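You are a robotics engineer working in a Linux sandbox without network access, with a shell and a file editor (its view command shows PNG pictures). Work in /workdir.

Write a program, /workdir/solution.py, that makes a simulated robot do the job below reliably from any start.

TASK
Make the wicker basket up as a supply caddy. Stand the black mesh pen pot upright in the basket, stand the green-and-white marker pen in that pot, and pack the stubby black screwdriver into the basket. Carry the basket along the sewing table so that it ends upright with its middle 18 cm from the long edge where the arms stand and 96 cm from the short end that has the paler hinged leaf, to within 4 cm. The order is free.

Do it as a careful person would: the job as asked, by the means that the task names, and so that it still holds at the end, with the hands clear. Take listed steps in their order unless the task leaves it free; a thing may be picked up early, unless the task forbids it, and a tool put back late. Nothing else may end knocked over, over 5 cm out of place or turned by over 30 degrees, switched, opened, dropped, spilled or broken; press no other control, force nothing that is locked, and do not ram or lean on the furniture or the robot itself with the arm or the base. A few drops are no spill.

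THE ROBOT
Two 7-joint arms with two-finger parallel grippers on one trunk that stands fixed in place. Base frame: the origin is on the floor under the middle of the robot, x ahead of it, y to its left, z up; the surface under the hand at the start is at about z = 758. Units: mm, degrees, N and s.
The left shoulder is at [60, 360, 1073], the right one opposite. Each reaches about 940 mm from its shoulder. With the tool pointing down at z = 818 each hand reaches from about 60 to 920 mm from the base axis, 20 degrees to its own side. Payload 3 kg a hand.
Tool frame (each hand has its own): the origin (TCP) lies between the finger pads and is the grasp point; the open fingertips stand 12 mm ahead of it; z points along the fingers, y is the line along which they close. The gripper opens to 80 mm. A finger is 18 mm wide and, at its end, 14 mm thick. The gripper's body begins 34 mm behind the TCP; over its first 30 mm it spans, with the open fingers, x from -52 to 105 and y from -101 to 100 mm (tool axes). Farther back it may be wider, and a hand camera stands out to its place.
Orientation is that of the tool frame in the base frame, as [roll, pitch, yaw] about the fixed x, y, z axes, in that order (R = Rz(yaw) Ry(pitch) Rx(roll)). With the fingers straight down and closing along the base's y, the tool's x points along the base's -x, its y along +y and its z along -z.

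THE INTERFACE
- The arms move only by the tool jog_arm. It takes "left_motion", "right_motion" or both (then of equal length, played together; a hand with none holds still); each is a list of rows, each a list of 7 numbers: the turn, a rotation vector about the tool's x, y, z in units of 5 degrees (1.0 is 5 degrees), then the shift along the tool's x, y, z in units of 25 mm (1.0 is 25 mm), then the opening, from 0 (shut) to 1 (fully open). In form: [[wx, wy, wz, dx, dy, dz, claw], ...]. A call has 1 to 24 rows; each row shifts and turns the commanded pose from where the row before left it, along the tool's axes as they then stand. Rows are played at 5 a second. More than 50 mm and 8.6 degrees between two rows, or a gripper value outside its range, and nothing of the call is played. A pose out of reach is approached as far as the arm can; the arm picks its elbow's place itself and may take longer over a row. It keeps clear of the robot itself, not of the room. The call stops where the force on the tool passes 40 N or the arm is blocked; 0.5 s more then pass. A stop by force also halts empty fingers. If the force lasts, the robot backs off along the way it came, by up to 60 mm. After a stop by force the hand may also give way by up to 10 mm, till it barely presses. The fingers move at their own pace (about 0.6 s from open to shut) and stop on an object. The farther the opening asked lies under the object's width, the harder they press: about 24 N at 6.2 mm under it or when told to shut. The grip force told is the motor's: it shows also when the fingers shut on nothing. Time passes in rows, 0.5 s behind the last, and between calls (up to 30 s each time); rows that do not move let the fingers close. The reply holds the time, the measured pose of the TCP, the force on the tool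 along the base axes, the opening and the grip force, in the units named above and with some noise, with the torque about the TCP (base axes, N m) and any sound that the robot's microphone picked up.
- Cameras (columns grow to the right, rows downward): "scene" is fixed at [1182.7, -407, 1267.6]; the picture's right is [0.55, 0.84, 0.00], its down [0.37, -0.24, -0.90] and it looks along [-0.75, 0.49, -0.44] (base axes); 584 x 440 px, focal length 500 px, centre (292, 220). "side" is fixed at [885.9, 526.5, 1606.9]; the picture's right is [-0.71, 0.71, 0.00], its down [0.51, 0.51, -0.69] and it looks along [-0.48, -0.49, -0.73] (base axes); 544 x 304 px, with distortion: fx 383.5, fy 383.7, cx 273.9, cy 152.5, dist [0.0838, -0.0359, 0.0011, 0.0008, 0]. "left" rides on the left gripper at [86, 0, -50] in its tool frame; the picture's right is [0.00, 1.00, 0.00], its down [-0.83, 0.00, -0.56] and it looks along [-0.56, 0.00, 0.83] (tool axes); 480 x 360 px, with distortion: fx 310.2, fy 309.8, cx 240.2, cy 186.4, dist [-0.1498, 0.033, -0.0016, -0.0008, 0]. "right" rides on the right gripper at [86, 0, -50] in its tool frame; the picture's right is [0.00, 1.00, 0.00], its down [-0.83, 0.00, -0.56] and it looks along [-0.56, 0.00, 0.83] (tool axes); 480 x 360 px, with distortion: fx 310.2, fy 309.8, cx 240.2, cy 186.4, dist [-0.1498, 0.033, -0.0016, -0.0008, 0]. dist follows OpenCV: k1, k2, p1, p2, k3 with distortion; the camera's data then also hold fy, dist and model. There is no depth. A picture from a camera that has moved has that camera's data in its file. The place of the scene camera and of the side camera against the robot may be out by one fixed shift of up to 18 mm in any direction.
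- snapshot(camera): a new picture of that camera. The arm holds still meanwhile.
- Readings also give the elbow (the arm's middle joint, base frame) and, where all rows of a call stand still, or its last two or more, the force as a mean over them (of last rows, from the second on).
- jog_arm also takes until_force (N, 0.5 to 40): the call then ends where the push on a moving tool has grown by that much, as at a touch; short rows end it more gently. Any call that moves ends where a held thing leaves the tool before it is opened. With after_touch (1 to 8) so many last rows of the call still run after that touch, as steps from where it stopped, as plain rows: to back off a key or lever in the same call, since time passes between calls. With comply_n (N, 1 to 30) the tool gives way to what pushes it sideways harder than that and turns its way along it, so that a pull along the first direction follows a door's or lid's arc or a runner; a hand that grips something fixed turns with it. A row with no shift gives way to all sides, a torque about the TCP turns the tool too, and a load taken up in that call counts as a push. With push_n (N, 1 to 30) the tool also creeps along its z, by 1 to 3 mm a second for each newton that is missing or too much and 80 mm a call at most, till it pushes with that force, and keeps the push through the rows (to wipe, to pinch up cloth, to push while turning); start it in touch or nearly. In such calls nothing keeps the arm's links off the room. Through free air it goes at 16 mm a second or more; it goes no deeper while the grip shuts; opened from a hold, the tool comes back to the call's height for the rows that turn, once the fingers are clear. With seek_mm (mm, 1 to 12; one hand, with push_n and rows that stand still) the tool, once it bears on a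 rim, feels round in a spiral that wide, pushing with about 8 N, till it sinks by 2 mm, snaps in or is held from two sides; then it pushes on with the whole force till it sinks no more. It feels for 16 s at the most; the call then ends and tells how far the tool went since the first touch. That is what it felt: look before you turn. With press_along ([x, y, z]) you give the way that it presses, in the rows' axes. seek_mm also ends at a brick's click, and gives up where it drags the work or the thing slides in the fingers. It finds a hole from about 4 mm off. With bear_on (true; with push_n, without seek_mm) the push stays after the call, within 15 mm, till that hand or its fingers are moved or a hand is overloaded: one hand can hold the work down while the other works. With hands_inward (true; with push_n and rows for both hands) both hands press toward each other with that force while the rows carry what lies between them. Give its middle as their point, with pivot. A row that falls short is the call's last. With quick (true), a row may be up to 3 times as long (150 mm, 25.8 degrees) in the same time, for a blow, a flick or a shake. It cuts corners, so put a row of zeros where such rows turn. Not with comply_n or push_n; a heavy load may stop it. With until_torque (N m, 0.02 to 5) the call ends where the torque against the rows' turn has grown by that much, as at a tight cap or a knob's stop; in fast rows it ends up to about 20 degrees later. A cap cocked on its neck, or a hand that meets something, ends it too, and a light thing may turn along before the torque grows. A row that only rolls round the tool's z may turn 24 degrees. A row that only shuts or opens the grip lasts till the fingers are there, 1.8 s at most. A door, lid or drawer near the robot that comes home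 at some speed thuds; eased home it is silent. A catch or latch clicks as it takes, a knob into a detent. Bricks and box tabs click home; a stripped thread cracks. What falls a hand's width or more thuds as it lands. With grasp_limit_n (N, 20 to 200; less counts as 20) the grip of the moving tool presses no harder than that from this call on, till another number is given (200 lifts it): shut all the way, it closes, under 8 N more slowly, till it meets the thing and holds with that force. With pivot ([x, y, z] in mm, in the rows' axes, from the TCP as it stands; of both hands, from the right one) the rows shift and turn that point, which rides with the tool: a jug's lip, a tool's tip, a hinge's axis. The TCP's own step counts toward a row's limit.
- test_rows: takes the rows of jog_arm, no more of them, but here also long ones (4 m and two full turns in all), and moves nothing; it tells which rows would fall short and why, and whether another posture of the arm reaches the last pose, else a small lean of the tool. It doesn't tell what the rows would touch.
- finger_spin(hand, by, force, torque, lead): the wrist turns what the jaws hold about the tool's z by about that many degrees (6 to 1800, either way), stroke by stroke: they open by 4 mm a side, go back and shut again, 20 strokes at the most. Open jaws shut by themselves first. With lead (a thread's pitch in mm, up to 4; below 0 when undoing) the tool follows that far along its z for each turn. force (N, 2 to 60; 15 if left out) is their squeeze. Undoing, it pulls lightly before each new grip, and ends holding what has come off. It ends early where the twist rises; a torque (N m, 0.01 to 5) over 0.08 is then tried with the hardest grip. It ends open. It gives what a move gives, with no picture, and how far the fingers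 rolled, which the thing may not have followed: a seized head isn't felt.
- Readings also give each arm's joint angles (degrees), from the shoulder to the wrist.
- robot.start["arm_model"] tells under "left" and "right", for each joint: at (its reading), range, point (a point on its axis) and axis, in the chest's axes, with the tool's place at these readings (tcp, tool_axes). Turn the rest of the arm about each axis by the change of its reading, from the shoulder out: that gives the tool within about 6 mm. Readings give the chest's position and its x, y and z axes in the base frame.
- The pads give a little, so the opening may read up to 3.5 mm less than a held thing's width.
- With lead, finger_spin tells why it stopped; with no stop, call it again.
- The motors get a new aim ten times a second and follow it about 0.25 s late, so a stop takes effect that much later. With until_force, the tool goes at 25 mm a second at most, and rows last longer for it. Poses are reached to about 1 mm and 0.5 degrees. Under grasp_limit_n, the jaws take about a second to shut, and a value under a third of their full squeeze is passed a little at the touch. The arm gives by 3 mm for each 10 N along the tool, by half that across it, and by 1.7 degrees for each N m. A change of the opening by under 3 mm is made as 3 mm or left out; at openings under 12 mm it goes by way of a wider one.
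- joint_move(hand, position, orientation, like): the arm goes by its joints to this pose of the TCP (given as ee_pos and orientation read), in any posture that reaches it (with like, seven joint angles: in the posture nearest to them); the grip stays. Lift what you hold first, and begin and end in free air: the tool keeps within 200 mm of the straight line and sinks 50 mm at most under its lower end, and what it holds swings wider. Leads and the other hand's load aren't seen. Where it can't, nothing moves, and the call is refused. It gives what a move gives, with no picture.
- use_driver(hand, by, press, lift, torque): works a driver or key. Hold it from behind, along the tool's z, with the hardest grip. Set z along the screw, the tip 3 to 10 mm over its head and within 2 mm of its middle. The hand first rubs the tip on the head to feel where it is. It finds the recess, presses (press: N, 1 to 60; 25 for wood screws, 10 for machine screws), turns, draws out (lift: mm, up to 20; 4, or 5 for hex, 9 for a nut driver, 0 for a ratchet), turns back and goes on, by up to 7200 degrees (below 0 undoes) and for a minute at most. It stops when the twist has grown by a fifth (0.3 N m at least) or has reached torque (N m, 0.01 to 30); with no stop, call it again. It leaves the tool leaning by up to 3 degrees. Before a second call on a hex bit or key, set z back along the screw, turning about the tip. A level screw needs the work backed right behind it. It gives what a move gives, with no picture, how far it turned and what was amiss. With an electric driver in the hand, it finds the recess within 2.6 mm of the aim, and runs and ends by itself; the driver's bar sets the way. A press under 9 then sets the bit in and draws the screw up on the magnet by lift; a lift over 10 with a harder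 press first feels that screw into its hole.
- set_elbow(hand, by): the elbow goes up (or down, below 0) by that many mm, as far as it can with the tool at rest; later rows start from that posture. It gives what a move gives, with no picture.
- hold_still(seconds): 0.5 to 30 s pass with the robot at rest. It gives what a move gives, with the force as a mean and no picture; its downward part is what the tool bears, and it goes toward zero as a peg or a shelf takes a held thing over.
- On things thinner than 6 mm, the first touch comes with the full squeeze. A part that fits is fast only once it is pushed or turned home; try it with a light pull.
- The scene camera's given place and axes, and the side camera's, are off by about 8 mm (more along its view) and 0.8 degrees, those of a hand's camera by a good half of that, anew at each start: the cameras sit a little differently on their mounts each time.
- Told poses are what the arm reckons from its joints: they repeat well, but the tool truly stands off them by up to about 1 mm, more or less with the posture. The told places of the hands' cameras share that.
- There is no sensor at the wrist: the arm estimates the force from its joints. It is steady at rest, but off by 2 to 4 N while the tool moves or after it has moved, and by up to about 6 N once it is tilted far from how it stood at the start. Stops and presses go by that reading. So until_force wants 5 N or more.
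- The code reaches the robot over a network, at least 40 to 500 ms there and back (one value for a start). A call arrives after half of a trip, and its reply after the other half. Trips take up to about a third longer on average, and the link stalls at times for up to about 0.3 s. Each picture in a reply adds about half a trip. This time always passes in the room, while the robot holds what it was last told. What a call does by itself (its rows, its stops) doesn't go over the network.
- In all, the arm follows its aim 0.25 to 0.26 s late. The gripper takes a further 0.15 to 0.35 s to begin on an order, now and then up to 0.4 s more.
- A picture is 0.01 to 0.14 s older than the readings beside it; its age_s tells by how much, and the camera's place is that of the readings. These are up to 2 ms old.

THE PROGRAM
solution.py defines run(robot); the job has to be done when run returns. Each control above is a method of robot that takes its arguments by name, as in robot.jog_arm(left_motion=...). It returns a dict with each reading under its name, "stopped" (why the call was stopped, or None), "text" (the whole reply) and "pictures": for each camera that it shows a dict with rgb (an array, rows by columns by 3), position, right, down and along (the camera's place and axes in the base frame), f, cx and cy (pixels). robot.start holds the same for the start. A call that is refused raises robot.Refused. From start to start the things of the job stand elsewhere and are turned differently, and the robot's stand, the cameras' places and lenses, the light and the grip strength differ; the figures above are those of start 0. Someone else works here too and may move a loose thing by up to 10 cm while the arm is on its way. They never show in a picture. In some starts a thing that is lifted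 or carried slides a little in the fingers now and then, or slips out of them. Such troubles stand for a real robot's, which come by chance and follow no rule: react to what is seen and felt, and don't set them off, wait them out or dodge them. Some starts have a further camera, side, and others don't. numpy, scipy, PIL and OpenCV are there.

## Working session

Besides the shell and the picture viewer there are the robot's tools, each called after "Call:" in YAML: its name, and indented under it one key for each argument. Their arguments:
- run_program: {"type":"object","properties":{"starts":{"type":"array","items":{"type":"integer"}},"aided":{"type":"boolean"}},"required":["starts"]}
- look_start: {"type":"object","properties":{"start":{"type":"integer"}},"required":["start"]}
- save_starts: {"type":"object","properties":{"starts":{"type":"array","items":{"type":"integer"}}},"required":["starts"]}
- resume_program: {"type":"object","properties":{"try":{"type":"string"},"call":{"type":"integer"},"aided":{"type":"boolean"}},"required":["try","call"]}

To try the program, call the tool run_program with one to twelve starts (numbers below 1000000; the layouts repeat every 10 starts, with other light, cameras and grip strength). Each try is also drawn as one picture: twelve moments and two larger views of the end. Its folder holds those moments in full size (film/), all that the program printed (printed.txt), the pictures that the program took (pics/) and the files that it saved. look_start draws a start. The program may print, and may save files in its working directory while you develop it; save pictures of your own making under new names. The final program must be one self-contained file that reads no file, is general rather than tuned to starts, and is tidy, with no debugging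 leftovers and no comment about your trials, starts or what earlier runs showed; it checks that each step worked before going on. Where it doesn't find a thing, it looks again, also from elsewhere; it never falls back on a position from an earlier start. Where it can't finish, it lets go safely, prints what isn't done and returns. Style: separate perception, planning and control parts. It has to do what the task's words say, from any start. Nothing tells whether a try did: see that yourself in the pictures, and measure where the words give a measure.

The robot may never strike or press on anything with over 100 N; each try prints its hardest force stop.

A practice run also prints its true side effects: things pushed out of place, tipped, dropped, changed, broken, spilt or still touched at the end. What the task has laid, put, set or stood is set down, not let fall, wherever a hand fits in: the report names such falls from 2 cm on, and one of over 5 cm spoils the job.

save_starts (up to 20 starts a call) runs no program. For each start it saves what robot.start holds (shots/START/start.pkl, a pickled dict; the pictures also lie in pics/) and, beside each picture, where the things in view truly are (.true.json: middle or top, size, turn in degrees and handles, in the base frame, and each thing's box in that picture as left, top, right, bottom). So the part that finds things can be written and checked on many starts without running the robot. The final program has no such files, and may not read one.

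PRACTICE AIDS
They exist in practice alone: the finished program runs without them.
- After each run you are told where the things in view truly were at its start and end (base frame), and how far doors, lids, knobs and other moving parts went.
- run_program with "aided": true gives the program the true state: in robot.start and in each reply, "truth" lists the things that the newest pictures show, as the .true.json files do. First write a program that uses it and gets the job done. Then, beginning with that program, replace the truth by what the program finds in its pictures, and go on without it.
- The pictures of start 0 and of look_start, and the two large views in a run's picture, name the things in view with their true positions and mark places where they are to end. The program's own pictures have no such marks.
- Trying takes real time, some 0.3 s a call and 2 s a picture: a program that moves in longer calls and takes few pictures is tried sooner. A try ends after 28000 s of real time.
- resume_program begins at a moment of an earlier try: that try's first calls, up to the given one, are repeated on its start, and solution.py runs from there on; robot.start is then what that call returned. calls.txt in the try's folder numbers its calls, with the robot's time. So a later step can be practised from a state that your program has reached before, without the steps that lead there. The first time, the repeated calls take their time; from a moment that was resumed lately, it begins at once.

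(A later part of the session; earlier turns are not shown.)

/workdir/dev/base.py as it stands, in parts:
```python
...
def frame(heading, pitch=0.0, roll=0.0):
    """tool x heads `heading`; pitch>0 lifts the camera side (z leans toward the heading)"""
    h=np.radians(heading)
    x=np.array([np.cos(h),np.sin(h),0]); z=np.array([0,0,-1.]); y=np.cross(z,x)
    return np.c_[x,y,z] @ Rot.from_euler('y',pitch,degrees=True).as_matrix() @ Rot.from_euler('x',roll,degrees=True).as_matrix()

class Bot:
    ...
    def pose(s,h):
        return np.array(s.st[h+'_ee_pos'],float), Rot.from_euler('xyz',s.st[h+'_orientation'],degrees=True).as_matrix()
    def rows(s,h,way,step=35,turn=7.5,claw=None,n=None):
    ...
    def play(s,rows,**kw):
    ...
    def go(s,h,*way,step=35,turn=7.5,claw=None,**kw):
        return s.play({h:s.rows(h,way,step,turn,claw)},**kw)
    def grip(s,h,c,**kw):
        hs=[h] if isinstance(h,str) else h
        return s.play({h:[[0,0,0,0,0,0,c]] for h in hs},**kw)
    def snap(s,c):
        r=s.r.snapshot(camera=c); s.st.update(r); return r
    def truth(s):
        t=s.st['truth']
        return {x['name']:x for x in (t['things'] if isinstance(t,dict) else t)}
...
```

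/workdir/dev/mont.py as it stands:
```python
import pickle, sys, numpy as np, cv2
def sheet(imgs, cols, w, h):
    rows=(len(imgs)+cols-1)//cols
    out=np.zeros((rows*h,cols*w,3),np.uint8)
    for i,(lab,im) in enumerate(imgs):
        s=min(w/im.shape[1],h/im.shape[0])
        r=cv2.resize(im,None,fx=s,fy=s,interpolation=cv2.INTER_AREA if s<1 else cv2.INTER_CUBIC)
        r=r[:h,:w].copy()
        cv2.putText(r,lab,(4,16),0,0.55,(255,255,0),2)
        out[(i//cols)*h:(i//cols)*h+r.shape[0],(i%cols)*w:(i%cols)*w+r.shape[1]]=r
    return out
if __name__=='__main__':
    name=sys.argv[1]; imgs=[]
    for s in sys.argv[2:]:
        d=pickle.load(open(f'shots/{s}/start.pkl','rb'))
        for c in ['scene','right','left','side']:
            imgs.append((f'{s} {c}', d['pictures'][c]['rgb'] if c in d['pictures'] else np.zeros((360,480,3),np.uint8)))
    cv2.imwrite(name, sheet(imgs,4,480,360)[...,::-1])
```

```bash
cd /workdir; cat > dev/runmont.py <<'E'
import sys, glob, os, cv2
sys.path.insert(0,'/workdir/dev')
from mont import sheet
d=sys.argv[1]; a=int(sys.argv[2]) if len(sys.argv)>2 else 1; b=int(sys.argv[3]) if len(sys.argv)>3 else 9999
cols=int(sys.argv[4]) if len(sys.argv)>4 else 4
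fs=[f for f in sorted(glob.glob(d+'/pics/*.png')) if a<=int(os.path.basename(f)[:3])<=b]
cv2.imwrite('/workdir/dev/m.png', sheet([(os.path.basename(f)[:-4],cv2.imread(f)) for f in fs],cols,480,360))
print(len(fs))
E
python3 dev/runmont.py runs/003_start4
```

```text
12
```

View /workdir/dev/m.png

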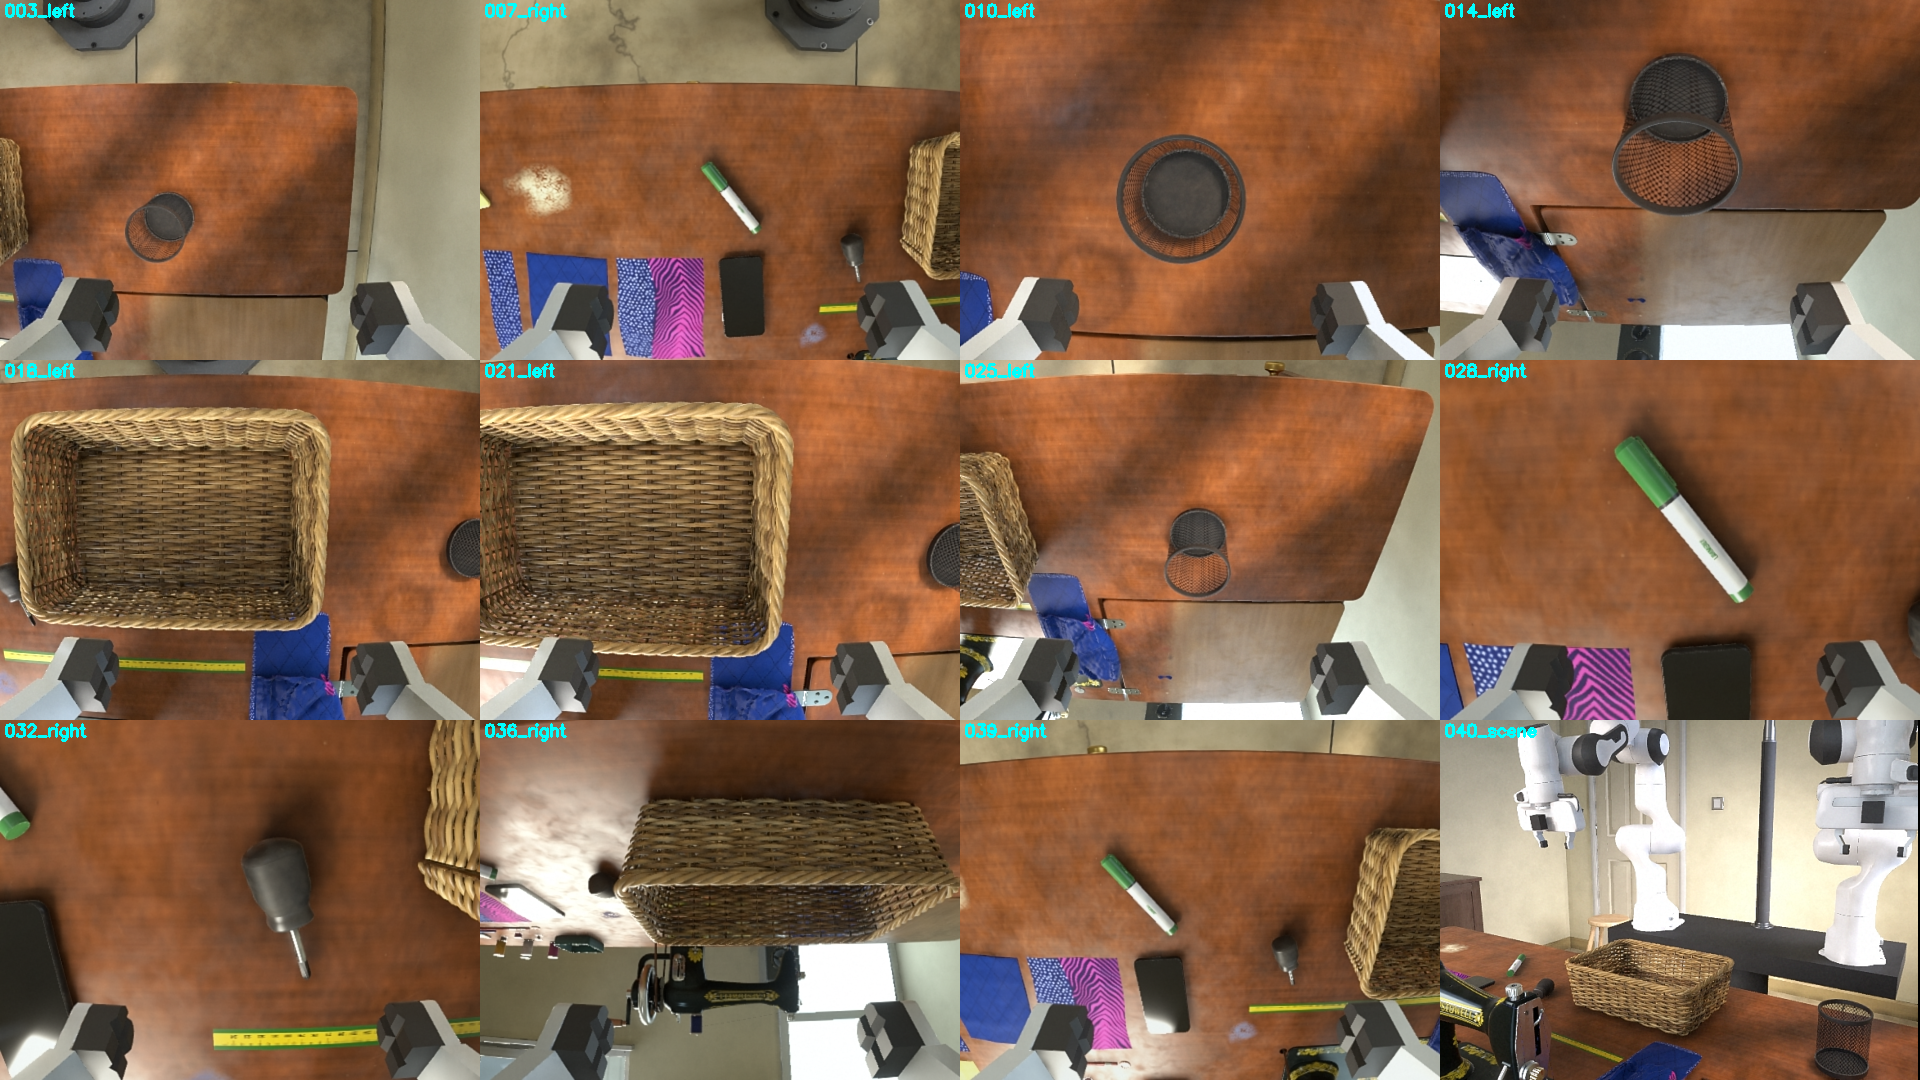

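```bash
cd /workdir; cat > dev/camlib.py <<'E'
import json, numpy as np, cv2
class Cam:
    def __init__(s,d):
        s.rgb=d['rgb']; s.p=np.array(d['position'],float)
        s.R=np.array([d['right'],d['down'],d['along']],float)
        s.f=np.array([d['f'],d.get('fy',d['f'])]); s.c=np.array([d['cx'],d['cy']]); s.k=np.array(d.get('dist',[0]*5),float)
    def project(s,P):
        q=(np.asarray(P,float)-s.p)@s.R.T
        x=q[...,0]/q[...,2]; y=q[...,1]/q[...,2]; r=x*x+y*y; k=s.k
        g=1+k[0]*r+k[1]*r*r+k[4]*r**3
        return np.stack([x*g+2*k[2]*x*y+k[3]*(r+2*x*x), y*g+k[2]*(r+2*y*y)+2*k[3]*x*y],-1)*s.f+s.c
    def ortho(s,c,half,z,res):
        xs=np.arange(c[0]-half[0],c[0]+half[0],res); ys=np.arange(c[1]-half[1],c[1]+half[1],res)
        X,Y=np.meshgrid(xs,ys,indexing='ij'); uv=s.project(np.stack([X,Y,np.full_like(X,z)],-1)).astype(np.float32)
        return cv2.remap(s.rgb,uv[...,0],uv[...,1],cv2.INTER_CUBIC)
def load(f):
    d=json.load(open(f[:-4]+'.json')); d['rgb']=cv2.imread(f)[...,::-1].copy(); return d
E
cat > dev/t1.py <<'E'
import sys; sys.path.insert(0,'dev')
from camlib import *
def grid(im,res,half):
    im=im.copy()
    for a in range(-200,201,20):
        c=(255,255,0) if a==0 else (0,255,255)
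        u=int((a+half[1])/res); v=int((a+half[0])/res)
        for b in range(-200,201,10):
            cv2.circle(im,(u,int((b+half[0])/res)),1,c,-1); cv2.circle(im,(int((b+half[1])/res),v),1,c,-1)
    return im
d='runs/003_start4/pics/'
a=grid(Cam(load(d+'018_left.png')).ortho((660,50),(130,180),852,0.4),0.4,(130,180))
b=grid(Cam(load(d+'018_left.png')).ortho((660,50),(130,180),766,0.4),0.4,(130,180))
c=grid(Cam(load(d+'010_left.png')).ortho((693,449),(60,60),855,0.2667),0.2667,(60,60))[:450,:450]
e=grid(Cam(load(d+'010_left.png')).ortho((693,449),(60,60),762,0.2667),0.2667,(60,60))[:450,:450]
f=grid(Cam(load(d+'028_right.png')).ortho((658,-384),(80,80),767,0.355),0.355,(80,80))[:450,:450]
g=grid(Cam(load(d+'032_right.png')).ortho((766,-176),(60,60),774,0.2667),0.2667,(60,60))[:450,:450]
cv2.imwrite('dev/m.png',np.vstack([np.hstack([a,b]),np.hstack([c,e,f,g])])[...,::-1])
E
python3 dev/t1.py
```

```text
(no output)
```

View /workdir/dev/m.png

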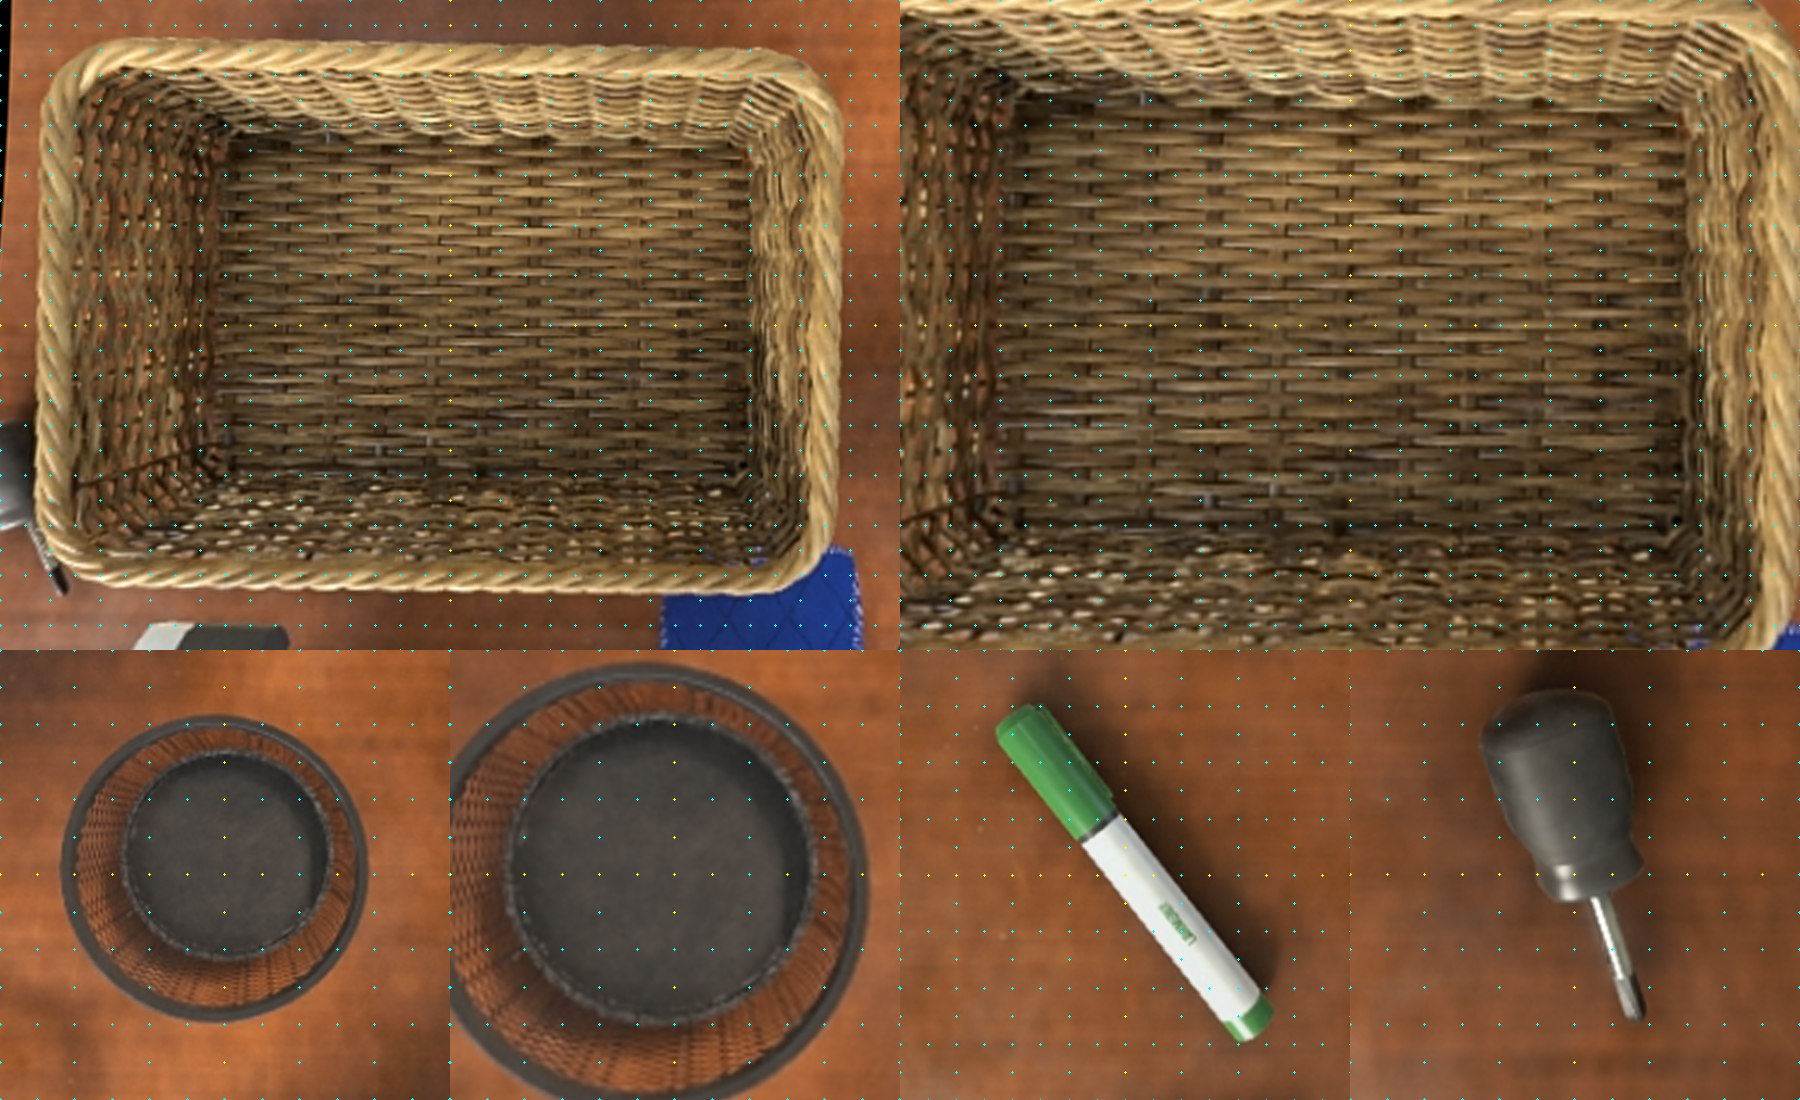

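```bash
cd /workdir; cat > dev/proto1.py <<'E'

SH={'left':np.array([60,360.]),'right':np.array([60,-360.])}
def unit(a): return np.array([np.cos(np.radians(a)),np.sin(np.radians(a)),0])
UP=np.array([0,0,1.])
def pick_heading(h,p,opts):
    d=np.array(p[:2])-SH[h]; az=np.degrees(np.arctan2(d[1],d[0]))
    mid=az+(200 if h=='right' else 160)
    c=[o+360*k for o in opts for k in (-1,0,1,2)]
    return min(c,key=lambda x:abs(x-mid))
class B2(Bot):
    def __init__(s,r):
        super().__init__(r); s.a={'left':np.array([180.,0,0]),'right':np.array([180.,0,0])}
    def way(s,h,p,a):
        p0=s.pose(h)[0]; a=np.array(a,float); a0=s.a[h]; n=max(1,int(np.ceil(np.abs(a-a0).max()/30)))
        s.a[h]=a
        return [(p0+(np.array(p)-p0)*t,frame(*(a0+(a-a0)*t))) for t in np.linspace(0,1,n+1)[1:]]
    def to(s,h,p,a,**kw):
        return s.go(h,*s.way(h,p,a),**kw)
    def both(s,L,R,step=30,claw=None,**kw):
        w={'left':s.way('left',*L),'right':s.way('right',*R)}
        return s.play({h:s.rows(h,w[h],step=step,claw=claw) for h in w},**kw)
    def show(s,lab):
        T=s.truth(); print('##',lab,[(n[:6],T[n]['centre'],T[n]['yaw'],T[n]['tilt']) for n in ('pen pot','marker pen','stubby screwdriver','finished-work basket') if n in T]); return T

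def run(robot):
    b=B2(robot); T=b.show('start')
    B=np.array(T['finished-work basket']['centre']); by=T['finished-work basket']['yaw']%180
    al=unit(by); ac=unit(by-90)
    b.to('left',[450,450,1100],[180,0,0])
    # screwdriver
    sd=T['stubby screwdriver']; p=np.array(sd['handles'][0]); a=[pick_heading('right',p,[sd['yaw'],sd['yaw']+180]),0,0]
    b.to('right',p+UP*150,a,claw=0.8); b.snap('right'); T=b.show('hover')
    b.to('right',p,a,step=20); b.snap('right'); b.grip('right',0); b.to('right',p+UP*130,a,step=25); b.snap('right'); b.show('sd lifted')
    q=B-al*28+ac*27; a=[by+90,0,0]; q[2]=904
    b.to('right',q,a,step=25); b.snap('right'); b.show('sd over')
    q[2]=795; b.to('right',q,a,step=20); q[2]=776; b.to('right',q,a,step=4,until_force=5); b.show('sd down'); b.snap('scene')
    b.grip('right',0.65); q[2]=950; b.to('right',q,a); b.snap('right'); b.show('sd placed')
    b.to('right',[500,-350,1000],[180,0,0],claw=1)
    # pot
    T=b.truth(); P=np.array(T['pen pot']['centre']); a=[by+90,0,0]; p=P+al*39; p[2]=838
    b.to('left',p+UP*100,a,claw=0.5); b.snap('left'); b.show('hover')
    b.to('left',p,a,step=20); b.snap('left'); b.grip('left',0); b.to('left',p+UP*120,a,step=25); b.snap('left'); b.show('pot lifted')
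    Q=B+al*42+ac*10; q=Q+al*39; q[2]=958; b.to('left',q,a,step=25); b.snap('left'); b.show('pot over')
    q[2]=858; b.to('left',q,a,step=20); q[2]=838; b.to('left',q,a,step=4,until_force=5); b.show('pot down')
    b.grip('left',0.35); q[2]=960; b.to('left',q,a); b.snap('left'); b.show('pot placed')
    b.to('left',[450,500,1100],[180,0,0],claw=1)
    # marker
    T=b.truth(); m=T['marker pen']; M=np.array(m['centre']); h=pick_heading('right',M,[m['yaw'],m['yaw']+180]); p=M+unit(h)*46; p[2]=774; a=[h,-14,0]
    b.to('right',p+UP*120,a,claw=0.6); b.snap('right'); b.show('hover')
    b.to('right',p,a,step=20); b.snap('right'); b.grip('right',0); b.to('right',p+UP*60,a,step=25); b.snap('right'); b.show('marker lifted')
    b.to('right',[600,-300,1000],[h,10,0],step=25); b.to('right',[600,-250,1010],[380,54,0],step=25); b.snap('right'); b.show('marker turned')
    P=np.array(b.truth()['pen pot']['centre']); lean=22; d=unit(20)*np.sin(np.radians(lean))-UP*np.cos(np.radians(lean))
    foot=P+unit(20)*20; foot[2]=777
    g=foot-d*113; a=[380,54,0]
    b.to('right',g-d*115,a,step=25); b.snap('right'); b.show('marker over'); b.snap('scene')
    b.to('right',g-d*12,a,step=15); b.snap('right'); b.to('right',g+d*10,a,step=4,until_force=5); b.show('marker down'); b.snap('scene'); b.snap('right')
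    b.grip('right',0.45); b.show('released'); b.to('right',b.pose('right')[0]-frame(*a)[:,2]*70,a,step=15); b.snap('right'); b.show('marker placed')
    b.to('right',[580,-250,1050],[380,20,0]); b.to('right',[580,-250,1050],[180,0,0])
    # basket
    T=b.truth(); B=np.array(T['finished-work basket']['centre']); B[2]=840
    aL=[by+90,0,-10]; aR=[by+90,0,10]; print(frame(*aL)[:,2])
    L=B+al*151; R=B-al*151
    b.both((L+UP*100,aL),(R+UP*100,aR),claw=0.6); b.snap('left'); b.snap('right')
    b.both((L,aL),(R,aR),step=15); b.snap('left'); b.snap('right'); b.grip(['left','right'],0); b.show('gripped')
    b.both((L+UP*35,aL),(R+UP*35,aR),step=8); print(robot.hold_still(seconds=1)['text']); b.show('basket lifted'); b.snap('scene'); b.snap('left')
    tf=T['table front']['top']; s=np.array([tf[0],tf[1]-100,840])-B
    b.both((L+s+UP*35,aL),(R+s+UP*35,aR),step=15); b.show('carried'); b.snap('scene')
    b.both((L+s-UP*8,aL),(R+s-UP*8,aR),step=4,until_force=6); b.show('down')
    b.grip(['left','right'],0.55); b.both((L+s+UP*120,aL),(R+s+UP*120,aR)); b.snap('left'); b.snap('right'); b.show('end')
E
cat dev/base.py dev/proto1.py > solution.py; python3 - <<'E'
exec(open('/workdir/dev/base.py').read())
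print(frame(180,0,10)[:,2]*100)
E
```

```text
[ -0.  -17.4 -98.5]
```

```bash
cd /workdir; sed -i 's/aL=\[by+90,0,-10\]; aR=\[by+90,0,10\]/aL=[by+90,0,10]; aR=[by+90,0,-10]/' dev/proto1.py; cat dev/base.py dev/proto1.py > solution.py
```

```text
(no output)
```

Call:
run_program:
  starts: [8]
  aided: true

```text
start 8: the program ran to its end; ended at 103 s after 74 calls; force stops 0; side effects: none; picture: runs/004_start8/film.png
truly, at the start (base frame, mm): pen pot middle [701.0, 333.0, 807.0], turned -91.0 degrees; basket top [660.0, 0.0, 766.0], turned -90.0 degrees; marker pen middle [592.0, -372.0, 767.0], turned 94.0 degrees; stubby screwdriver middle [765.0, -286.0, 774.0], turned 140.0 degrees; finished-work basket middle [660.0, 0.0, 808.0], turned -90.0 degrees; table front top [660.0, -160.0, 758.0], turned -90.0 degrees
truly, at the end (base frame, mm): pen pot middle [701.0, -207.0, 815.0], turned -87.0 degrees; basket top [660.0, -260.0, 766.0], turned -90.0 degrees; marker pen middle [643.0, -184.0, 774.0], turned -134.0 degrees; stubby screwdriver middle [661.0, -282.0, 782.0], turned -180.0 degrees; finished-work basket middle [660.0, -260.0, 808.0], turned -90.0 degrees; table front top [660.0, -160.0, 758.0], turned -90.0 degrees; mobile phone middle [835.0, -415.0, 762.0], turned -86.0 degrees; cut ankara piece middle [863.0, -557.0, 758.0], its own corners [[762.0, -482.0, 758.0], [763.0, -630.0, 758.0], [960.0, -629.0, 758.0], [959.0, -481.0, 759.0]], 100% lying open; stitch length lever middle [998.0, -156.0, 829.0], turned to 22.0 degrees (shut 30.0, open -28.0); winder spindle middle [1038.0, -158.0, 950.0], turned to 0.0 degrees (shut 0.0, open 360.0); navy thread spool middle [1050.0, -118.0, 968.0], turned -90.0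 degrees; hand crank middle [1050.0, -298.0, 956.0], turned to -0.0 degrees (shut 0.0, open 360.0); stray button middle [1005.0, -500.0, 760.0], turned -80.0 degrees; hand wheel middle [1050.0, -219.0, 903.0], turned to -0.0 degrees (shut 0.0, open 360.0); bobbin winder lever middle [1081.0, -162.0, 954.0], turned to 0.0 degrees (shut 0.0, open 50.0); quilted lining piece middle [862.0, -727.0, 759.0], its own corners [[766.0, -646.0, 758.0], [758.0, -794.0, 758.0], [956.0, -805.0, 759.0], [963.0, -656.0, 759.0]], 100% lying open
truly, parts that move: hand crank turns from 0 (shut) to 360 (open) degrees: -0 at the start, -0 to -0 on the way, -0 at the end; stitch length lever turns from 30 (shut) to -28 (open) degrees: 22 at the start, 22 to 22 on the way, 22 at the end; hand wheel turns from 0 (shut) to 360 (open) degrees: -0 at the start, -0 to -0 on the way, -0 at the end; winder spindle turns from 0 (shut) to 360 (open) degrees: 0 at the start, 0 to 0 on the way, 0 at the end; bobbin winder lever turns from 0 (shut) to 50 (open) degrees: 0 at the start, 0 to 0 on the way, 0 at the end; middle table drawer slides from 0 (shut) to 240 (open) mm: 0 at the start, 0 to 0 on the way, 0 at the end; needle bar slides from -3 (shut) to 29 (open) mm: 7.7 at the start, 7.7 to 7.7 on the way, 7.7 at the end; presser foot slides from 0 (shut) to 10 (open) mm: 1 at the start, 1 to 1 on the way, 1 at the end
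 [-0.45, -0.19, -0.04]
right_opening: 7.9
right_grasp_force: 23.0
right_joint angles: [-28.5, 41.6, 49.5, 109.3, -31.6, 43.1, 36.0]
right_elbow: [309.9, -424.2, 1274.0]
chest position: [0.1, -0.0, 1073.0]
chest axes: [[1.0, 0.0, -0.0001], [0.0, 1.0, 0.0], [0.0001, 0.0, 1.0]]
## basket lifted [('pen po', [701.0, 55.0, 848.0], -88.0, 0), ('marker', [638.0, 49.0, 862.0], -153.0, 99), ('stubby', [661.0, -21.0, 815.0], -180.0, 22), ('finish', [660.0, 1.0, 841.0], -90.0, 0)]
  t=97.7 left [661.1, -106.6, 878.2] [-170.4, -0.4, -180.0] F [1.6, 13.1, -3.4] M [0.25, 0.21, -0.32] o 8.3 22.6 q [34.5, 48.1, 2.5, 76.2, 7.9, 50.7, 31.5]
  t=97.7 right [660.6, -413.1, 871.9] [169.6, 0.4, 179.8] F [0.4, -11.3, -1.6] M [-0.29, -0.07, 0.03] o 7.9 22.9 q [-55.9, 39.1, 51.4, 114.0, -28.1, 44.5, 10.1]
## carried [('pen po', [702.0, -206.0, 851.0], -87.0, 1), ('marker', [644.0, -182.0, 811.0], -134.0, 161), ('stubby', [662.0, -280.0, 816.0], -180.0, 21), ('finish', [661.0, -259.0, 843.0], -90.0, 1)]
STOP stopped in row 10 (right hand): the force on the tool changed by as much as was asked; the commanded pose now lies on the row's line, as far along as the tool got
  t=100.3 left [660.1, -106.4, 845.7] [-170.8, -0.4, 179.9] F [1.2, 0.9, -4.9] M [0.35, 0.12, -0.19] o 8.3 23.5 q [34.8, 51.0, 2.5, 76.0, 7.7, 48.2, 31.3]
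  t=100.3 right [659.6, -413.1, 840.5] [170.1, 0.3, 179.8] F [0.3, 0.3, 0.2] M [0.1, -0.05, 0.02] o 7.9 23.4 q [-53.7, 42.1, 48.4, 113.7, -31.5, 41.9, 11.8]
## down [('pen po', [701.0, -206.0, 819.0], -87.0, 1), ('marker', [643.0, -182.0, 778.0], -133.0, 161), ('stubby', [661.0, -280.0, 785.0], -180.0, 21), ('finish', [660.0, -259.0, 811.0], -90.0, 1)]
  t=101.7 left [660.5, -107.0, 847.6] [-170.1, -0.4, 179.9] F [1.3, 0.6, -1.3] M [-0.14, 0.15, -0.19] o 44.3 0.1 q [34.4, 50.8, 2.9, 76.2, 8.1, 47.9, 30.8]
  t=101.7 right [659.0, -413.3, 840.8] [169.7, 0.4, 179.8] F [-0.1, -0.2, -0.9] M [0.2, -0.02, -0.04] o 43.9 0.0 q [-54.1, 42.2, 48.7, 113.9, -31.2, 41.8, 11.5]
  t=103.0 left [659.8, -108.7, 959.2] [-170.1, -0.2, -180.0] F [0.9, 0.4, -0.9] M [0.01, 0.14, -0.16] o 44.3 0.1 q [34.5, 41.9, 2.7, 74.6, 7.4, 58.0, 32.7]
  t=103.0 right [660.4, -411.1, 959.8] [169.9, 0.1, 179.7] F [-0.3, 0.1, -0.6] M [-0.11, 0.05, -0.23] o 43.9 0.0 q [-62.2, 31.4, 60.3, 112.5, -21.1, 53.6, 7.7]
## end [('pen po', [701.0, -207.0, 815.0], -87.0, 0), ('marker', [643.0, -184.0, 774.0], -134.0, 162), ('stubby', [661.0, -282.0, 782.0], -180.0, 22), ('finish', [660.0, -260.0, 808.0], -90.0, 0)]
```

```bash
cd /workdir; grep -v "^left_\|^right_\|^chest" runs/004_start8/printed.txt | cut -c1-260 | sed 's/ q \[.*//' ; python3 dev/runmont.py runs/004_start8 1 999 6
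```

```text
## start [('pen po', [701.0, 333.0, 807.0], -91.0, 0), ('marker', [592.0, -372.0, 767.0], 94.0, 0), ('stubby', [765.0, -286.0, 774.0], 140.0, 0), ('finish', [660.0, 0.0, 808.0], -90.0, 0)]
  t=2.0 left [449.2, 450.5, 1099.3] [-179.8, -0.1, 179.9] F [0.2, 0.0, -1.3] M [0.02, 0.02, -0.1] o 79.9 0.0
  t=5.0 right [785.3, -303.4, 923.4] [-179.9, 0.0, 140.0] F [-0.5, 0.3, 0.0] M [-0.02, -0.02, -0.06] o 64.1 0.1
## hover [('pen po', [701.0, 333.0, 807.0], -91.0, 0), ('marker', [592.0, -372.0, 767.0], 94.0, 0), ('stubby', [765.0, -286.0, 774.0], 140.0, 0), ('finish', [660.0, 0.0, 808.0], -90.0, 0)]
  t=7.3 right [784.1, -302.1, 773.4] [-179.9, 0.1, 140.1] F [1.1, 0.0, -0.6] M [0.01, 0.02, 0.0] o 64.1 0.0
  t=9.1 right [784.1, -302.1, 773.7] [-179.9, 0.1, 140.1] F [1.3, 0.3, -0.3] M [-0.01, 0.03, 0.0] o 34.9 22.8
  t=10.8 right [784.8, -303.2, 904.3] [179.9, -0.3, 140.1] F [1.1, -1.2, -0.4] M [0.09, 0.2, 0.02] o 34.9 23.1
## sd lifted [('pen po', [701.0, 333.0, 807.0], -91.0, 0), ('marker', [592.0, -372.0, 767.0], 94.0, 0), ('stubby', [765.0, -287.0, 905.0], 140.0, 1), ('finish', [660.0, 0.0, 808.0], -90.0, 0)]
  t=13.9 right [688.4, -28.9, 903.4] [-180.0, 0.1, 179.5] F [-0.1, -0.3, -0.6] M [-0.01, 0.01, -0.06] o 34.9 22.7
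## sd over [('pen po', [701.0, 333.0, 807.0], -91.0, 0), ('marker', [592.0, -372.0, 767.0], 94.0, 0), ('stubby', [663.0, -29.0, 904.0], 180.0, 0), ('finish', [660.0, 0.0, 808.0], -90.0, 0)]
  t=15.7 right [687.2, -27.1, 795.4] [179.9, 0.2, 180.0] F [1.0, 0.9, 0.1] M [-0.16, -0.21, -0.13] o 34.9 22.9
STOP stopped in row 5 (right hand): the force on the tool changed by as much as was asked; the commanded pose now lies on the row's line, as far along as the tool got
  t=17.4 right [687.0, -27.2, 781.5] [180.0, 0.1, 180.0] F [-0.3, 0.6, 0.1] M [-0.06, -0.05, 0.0] o 34.9 23.1
## sd down [('pen po', [701.0, 333.0, 807.0], -91.0, 0), ('marker', [592.0, -372.0, 767.0], 94.0, 0), ('stubby', [662.0, -28.0, 783.0], -180.0, 0), ('finish', [660.0, 0.0, 808.0], -90.0, 0)]
  t=18.8 right [686.7, -27.5, 781.5] [-179.7, -0.2, -180.0] F [-0.2, 0.8, -0.3] M [-0.05, -0.07, -0.12] o 51.8 0.0
  t=20.4 right [686.6, -29.1, 950.4] [-180.0, 0.0, 180.0] F [0.2, -0.2, 0.0] M [0.04, 0.04, -0.02] o 51.8 0.1
## sd placed [('pen po', [701.0, 333.0, 807.0], -91.0, 0), ('marker', [592.0, -372.0, 767.0], 94.0, 0), ('stubby', [661.0, -28.0, 782.0], -180.0, 0), ('finish', [660.0, 0.0, 808.0], -90.0, 0)]
  t=23.2 right [501.4, -351.5, 998.3] [179.7, 0.3, -179.8] F [1.7, -0.2, -0.3] M [0.12, 0.19, -0.15] o 79.9 0.0
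  t=25.7 left [701.0, 371.5, 938.1] [180.0, -0.1, 179.9] F [1.0, 0.5, -0.2] M [-0.03, 0.11, 0.0] o 40.0 0.1
## hover [('pen po', [701.0, 333.0, 807.0], -91.0, 0), ('marker', [592.0, -372.0, 767.0], 94.0, 0), ('stubby', [661.0, -28.0, 782.0], -180.0, 0), ('finish', [660.0, 0.0, 808.0], -90.0, 0)]
  t=27.6 left [701.2, 372.5, 838.4] [180.0, 0.0, 179.9] F [2.9, 0.4, -0.3] M [-0.1, 0.37, -0.03] o 40.0 0.1
  t=29.0 left [701.1, 372.5, 838.6] [-179.9, 0.0, -180.0] F [3.0, 0.3, -0.1] M [-0.18, 0.32, -0.04] o 5.0 22.8
  t=30.6 left [700.1, 371.5, 957.7] [179.9, 0.0, -180.0] F [2.0, 0.3, -3.3] M [0.07, 0.16, -0.18] o 5.0 22.5
## pot lifted [('pen po', [700.0, 335.0, 925.0], -91.0, 1), ('marker', [592.0, -372.0, 767.0], 94.0, 0), ('stubby', [661.0, -28.0, 782.0], -180.0, 0), ('finish', [660.0, 0.0, 808.0], -90.0, 0)]
  t=33.6 left [670.9, 81.5, 958.1] [-180.0, 0.4, -179.9] F [0.5, 0.9, -1.6] M [-0.06, 0.09, -0.07] o 5.0 23.0
## pot over [('pen po', [671.0, 44.0, 926.0], -91.0, 0), ('marker', [592.0, -372.0, 767.0], 94.0, 0), ('stubby', [661.0, -28.0, 782.0], -180.0, 0), ('finish', [660.0, 0.0, 808.0], -90.0, 0)]
  t=35.5 left [669.9, 80.4, 857.8] [-179.8, -0.3, -179.9] F [-0.1, 0.4, -0.4] M [-0.02, 0.01, -0.18] o 5.0 22.9
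STOP stopped in row 5 (left hand): the force on the tool changed by as much as was asked; the commanded pose now lies on the row's line, as far along as the tool got
  t=37.1 left [670.3, 80.4, 846.5] [-179.7, 0.1, -180.0] F [0.5, -0.2, -0.9] M [-0.05, 0.02, -0.12] o 5.0 22.8
## pot down [('pen po', [670.0, 43.0, 815.0], -91.0, 0), ('marker', [592.0, -372.0, 767.0], 94.0, 0), ('stubby', [661.0, -28.0, 782.0], -180.0, 0), ('finish', [660.0, 0.0, 808.0], -90.0, 0)]
  t=38.3 left [669.6, 81.0, 846.5] [179.9, -0.3, -180.0] F [0.2, -0.2, -0.3] M [0.04, -0.01, -0.18] o 28.1 0.2
  t=39.6 left [669.4, 81.3, 959.6] [-180.0, 0.2, -180.0] F [0.6, -0.2, -2.0] M [0.11, 0.16, -0.09] o 28.1 0.0
## pot placed [('pen po', [670.0, 44.0, 815.0], -91.0, 0), ('marker', [592.0, -372.0, 767.0], 94.0, 0), ('stubby', [661.0, -28.0, 782.0], -180.0, 0), ('finish', [660.0, 0.0, 808.0], -90.0, 0)]
  t=43.3 left [450.2, 499.3, 1100.4] [-179.8, 0.4, 180.0] F [2.2, 0.0, -1.5] M [-0.01, 0.17, -0.19] o 79.6 0.1
  t=47.0 right [594.9, -417.5, 894.8] [179.8, 14.0, -86.0] F [-1.4, -1.2, 0.8] M [0.23, -0.37, -0.12] o 47.9 0.2
## hover [('pen po', [670.0, 44.0, 815.0], -91.0, 0), ('marker', [592.0, -372.0, 767.0], 94.0, 0), ('stubby', [661.0, -28.0, 782.0], -180.0, 0), ('finish', [660.0, 0.0, 808.0], -90.0, 0)]
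  t=49.1 right [596.1, -417.6, 774.1] [179.9, 14.0, -86.1] F [0.2, -1.7, 0.1] M [0.44, -0.04, -0.02] o 47.9 0.1
  t=51.0 right [595.9, -417.6, 773.9] [179.9, 14.0, -86.1] F [0.1, -2.3, 0.2] M [0.49, -0.01, 0.01] o 15.8 22.4
  t=52.2 right [594.7, -418.2, 833.1] [-179.9, 13.9, -86.2] F [0.8, -0.5, -1.9] M [0.1, -0.05, 0.05] o 15.8 23.1
## marker lifted [('pen po', [670.0, 44.0, 815.0], -91.0, 0), ('marker', [592.0, -373.0, 827.0], 95.0, 0), ('stubby', [661.0, -28.0, 782.0], -180.0, 0), ('finish', [660.0, 0.0, 808.0], -90.0, 0)]
  t=54.6 right [599.4, -300.4, 1000.8] [-179.9, -9.9, -85.9] F [-0.3, -0.1, -0.4] M [0.11, 0.11, -0.11] o 15.8 23.4
  t=60.5 right [599.3, -249.7, 1009.7] [179.9, -54.2, 19.9] F [2.0, -1.3, -1.3] M [0.02, -0.04, 0.03] o 15.8 23.2
## marker turned [('pen po', [670.0, 44.0, 815.0], -91.0, 0), ('marker', [589.0, -253.0, 964.0], -158.0, 68), ('stubby', [661.0, -28.0, 782.0], -180.0, 0), ('finish', [660.0, 0.0, 808.0], -90.0, 0)]
  t=63.3 right [607.9, 21.6, 987.2] [179.7, -54.1, 20.3] F [0.9, -0.2, -1.8] M [0.0, -0.26, -0.17] o 15.8 23.4
## marker over [('pen po', [670.0, 44.0, 815.0], -91.0, 0), ('marker', [599.0, 19.0, 941.0], -158.0, 70), ('stubby', [661.0, -28.0, 782.0], -180.0, 0), ('finish', [660.0, 0.0, 808.0], -90.0, 0)]
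  t=65.5 right [644.0, 35.3, 893.7] [-179.5, -53.9, 19.8] F [1.1, -0.8, -0.7] M [0.1, -0.1, -0.05] o 15.8 22.4
STOP stopped in row 6 (right hand): the force on the tool changed by as much as was asked; the commanded pose now lies on the row's line, as far along as the tool got
  t=67.5 right [651.2, 37.6, 877.8] [179.7, -54.0, 20.4] F [1.9, -0.7, -1.0] M [0.07, 0.02, 0.06] o 15.8 23.7
## marker down [('pen po', [700.0, 54.0, 815.0], -89.0, 0), ('marker', [641.0, 35.0, 832.0], -158.0, 68), ('stubby', [661.0, -28.0, 782.0], -180.0, 0), ('finish', [660.0, 0.0, 808.0], -90.0, 0)]
  t=68.9 right [650.1, 37.2, 877.9] [179.7, -54.0, 20.4] F [1.5, -1.1, -1.3] M [0.15, -0.02, 0.01] o 36.0 0.0
## released [('pen po', [700.0, 55.0, 815.0], -89.0, 0), ('marker', [641.0, 35.0, 831.0], -158.0, 67), ('stubby', [661.0, -28.0, 782.0], -180.0, 0), ('finish', [660.0, 0.0, 808.0], -90.0, 0)]
  t=70.5 right [598.1, 17.0, 918.5] [-179.5, -54.0, 19.3] F [3.0, 0.4, -1.3] M [-0.04, -0.04, -0.22] o 36.0 0.1
## marker placed [('pen po', [700.0, 55.0, 815.0], -89.0, 0), ('marker', [641.0, 35.0, 831.0], -158.0, 67), ('stubby', [661.0, -28.0, 782.0], -180.0, 0), ('finish', [660.0, 0.0, 808.0], -90.0, 0)]
  t=73.9 right [581.2, -248.8, 1051.4] [179.6, -20.0, 20.3] F [0.8, 0.3, -0.3] M [-0.04, 0.09, -0.02] o 36.0 0.1
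  t=81.3 right [578.8, -249.7, 1049.5] [179.9, -0.1, 179.7] F [-0.2, 0.5, -0.4] M [-0.12, 0.04, 0.04] o 36.0 0.1
[-0.  -0.2 -1. ]
  t=85.7 left [661.0, 152.2, 939.5] [-170.1, 0.0, -179.8] F [2.4, 0.6, 0.0] M [-0.02, 0.24, -0.01] o 47.5 0.1
  t=85.7 right [659.0, -150.6, 939.8] [169.8, 0.1, -179.7] F [0.4, -0.2, -1.4] M [0.22, -0.02, 0.03] o 47.9 0.0
  t=88.5 left [659.6, 150.9, 840.5] [-170.1, 0.0, 179.7] F [-0.2, 0.9, -1.7] M [0.02, 0.0, -0.19] o 47.5 0.0
  t=88.5 right [660.0, -151.4, 840.9] [170.2, -0.4, 179.8] F [-0.2, -1.1, -0.6] M [0.1, -0.14, -0.01] o 47.9 0.0
  t=90.3 left [660.2, 152.8, 839.9] [-170.6, -0.1, 179.9] F [0.5, 3.7, -1.3] M [0.35, 0.09, -0.04] o 7.9 23.2
  t=90.3 right [660.2, -154.0, 841.0] [170.7, -0.3, 179.9] F [0.4, -3.3, -0.9] M [-0.25, 0.0, 0.02] o 7.9 22.7
## gripped [('pen po', [701.0, 54.0, 815.0], -88.0, 0), ('marker', [638.0, 47.0, 830.0], -153.0, 95), ('stubby', [662.0, -22.0, 782.0], -180.0, 22), ('finish', [660.0, -1.0, 808.0], -90.0, 0)]
  t=91.8 left [659.7, 153.8, 873.1] [-170.3, 0.1, 180.0] F [0.3, 6.5, -4.2] M [0.57, 0.1, -0.27] o 7.9 23.0
  t=91.8 right [659.5, -152.7, 873.1] [170.5, -0.1, 180.0] F [-1.1, -6.4, -2.8] M [-0.51, -0.19, -0.03] o 7.9 22.8
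time: 93.4
## basket lifted [('pen po', [701.0, 55.0, 848.0], -88.0, 0), ('marker', [638.0, 49.0, 862.0], -153.0, 99), ('stubby', [661.0, -21.0, 815.0], -180.0, 22), ('finish', [660.0, 1.0, 841.0], -90.0, 0)]
  t=97.7 left [661.1, -106.6, 878.2] [-170.4, -0.4, -180.0] F [1.6, 13.1, -3.4] M [0.25, 0.21, -0.32] o 8.3 22.6
  t=97.7 right [660.6, -413.1, 871.9] [169.6, 0.4, 179.8] F [0.4, -11.3, -1.6] M [-0.29, -0.07, 0.03] o 7.9 22.9
## carried [('pen po', [702.0, -206.0, 851.0], -87.0, 1), ('marker', [644.0, -182.0, 811.0], -134.0, 161), ('stubby', [662.0, -280.0, 816.0], -180.0, 21), ('finish', [661.0, -259.0, 843.0], -90.0, 1)]
STOP stopped in row 10 (right hand): the force on the tool changed by as much as was asked; the commanded pose now lies on the row's line, as far along as the tool got
  t=100.3 left [660.1, -106.4, 845.7] [-170.8, -0.4, 179.9] F [1.2, 0.9, -4.9] M [0.35, 0.12, -0.19] o 8.3 23.5
  t=100.3 right [659.6, -413.1, 840.5] [170.1, 0.3, 179.8] F [0.3, 0.3, 0.2] M [0.1, -0.05, 0.02] o 7.9 23.4
## down [('pen po', [701.0, -206.0, 819.0], -87.0, 1), ('marker', [643.0, -182.0, 778.0], -133.0, 161), ('stubby', [661.0, -280.0, 785.0], -180.0, 21), ('finish', [660.0, -259.0, 811.0], -90.0, 1)]
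  t=101.7 left [660.5, -107.0, 847.6] [-170.1, -0.4, 179.9] F [1.3, 0.6, -1.3] M [-0.14, 0.15, -0.19] o 44.3 0.1
  t=101.7 right [659.0, -413.3, 840.8] [169.7, 0.4, 179.8] F [-0.1, -0.2, -0.9] M [0.2, -0.02, -0.04] o 43.9 0.0
  t=103.0 left [659.8, -108.7, 959.2] [-170.1, -0.2, -180.0] F [0.9, 0.4, -0.9] M [0.01, 0.14, -0.16] o 44.3 0.1
  t=103.0 right [660.4, -411.1, 959.8] [169.9, 0.1, 179.7] F [-0.3, 0.1, -0.6] M [-0.11, 0.05, -0.23] o 43.9 0.0
## end [('pen po', [701.0, -207.0, 815.0], -87.0, 0), ('marker', [643.0, -184.0, 774.0], -134.0, 162), ('stubby', [661.0, -282.0, 782.0], -180.0, 22), ('finish', [660.0, -260.0, 808.0], -90.0, 0)]
30
```

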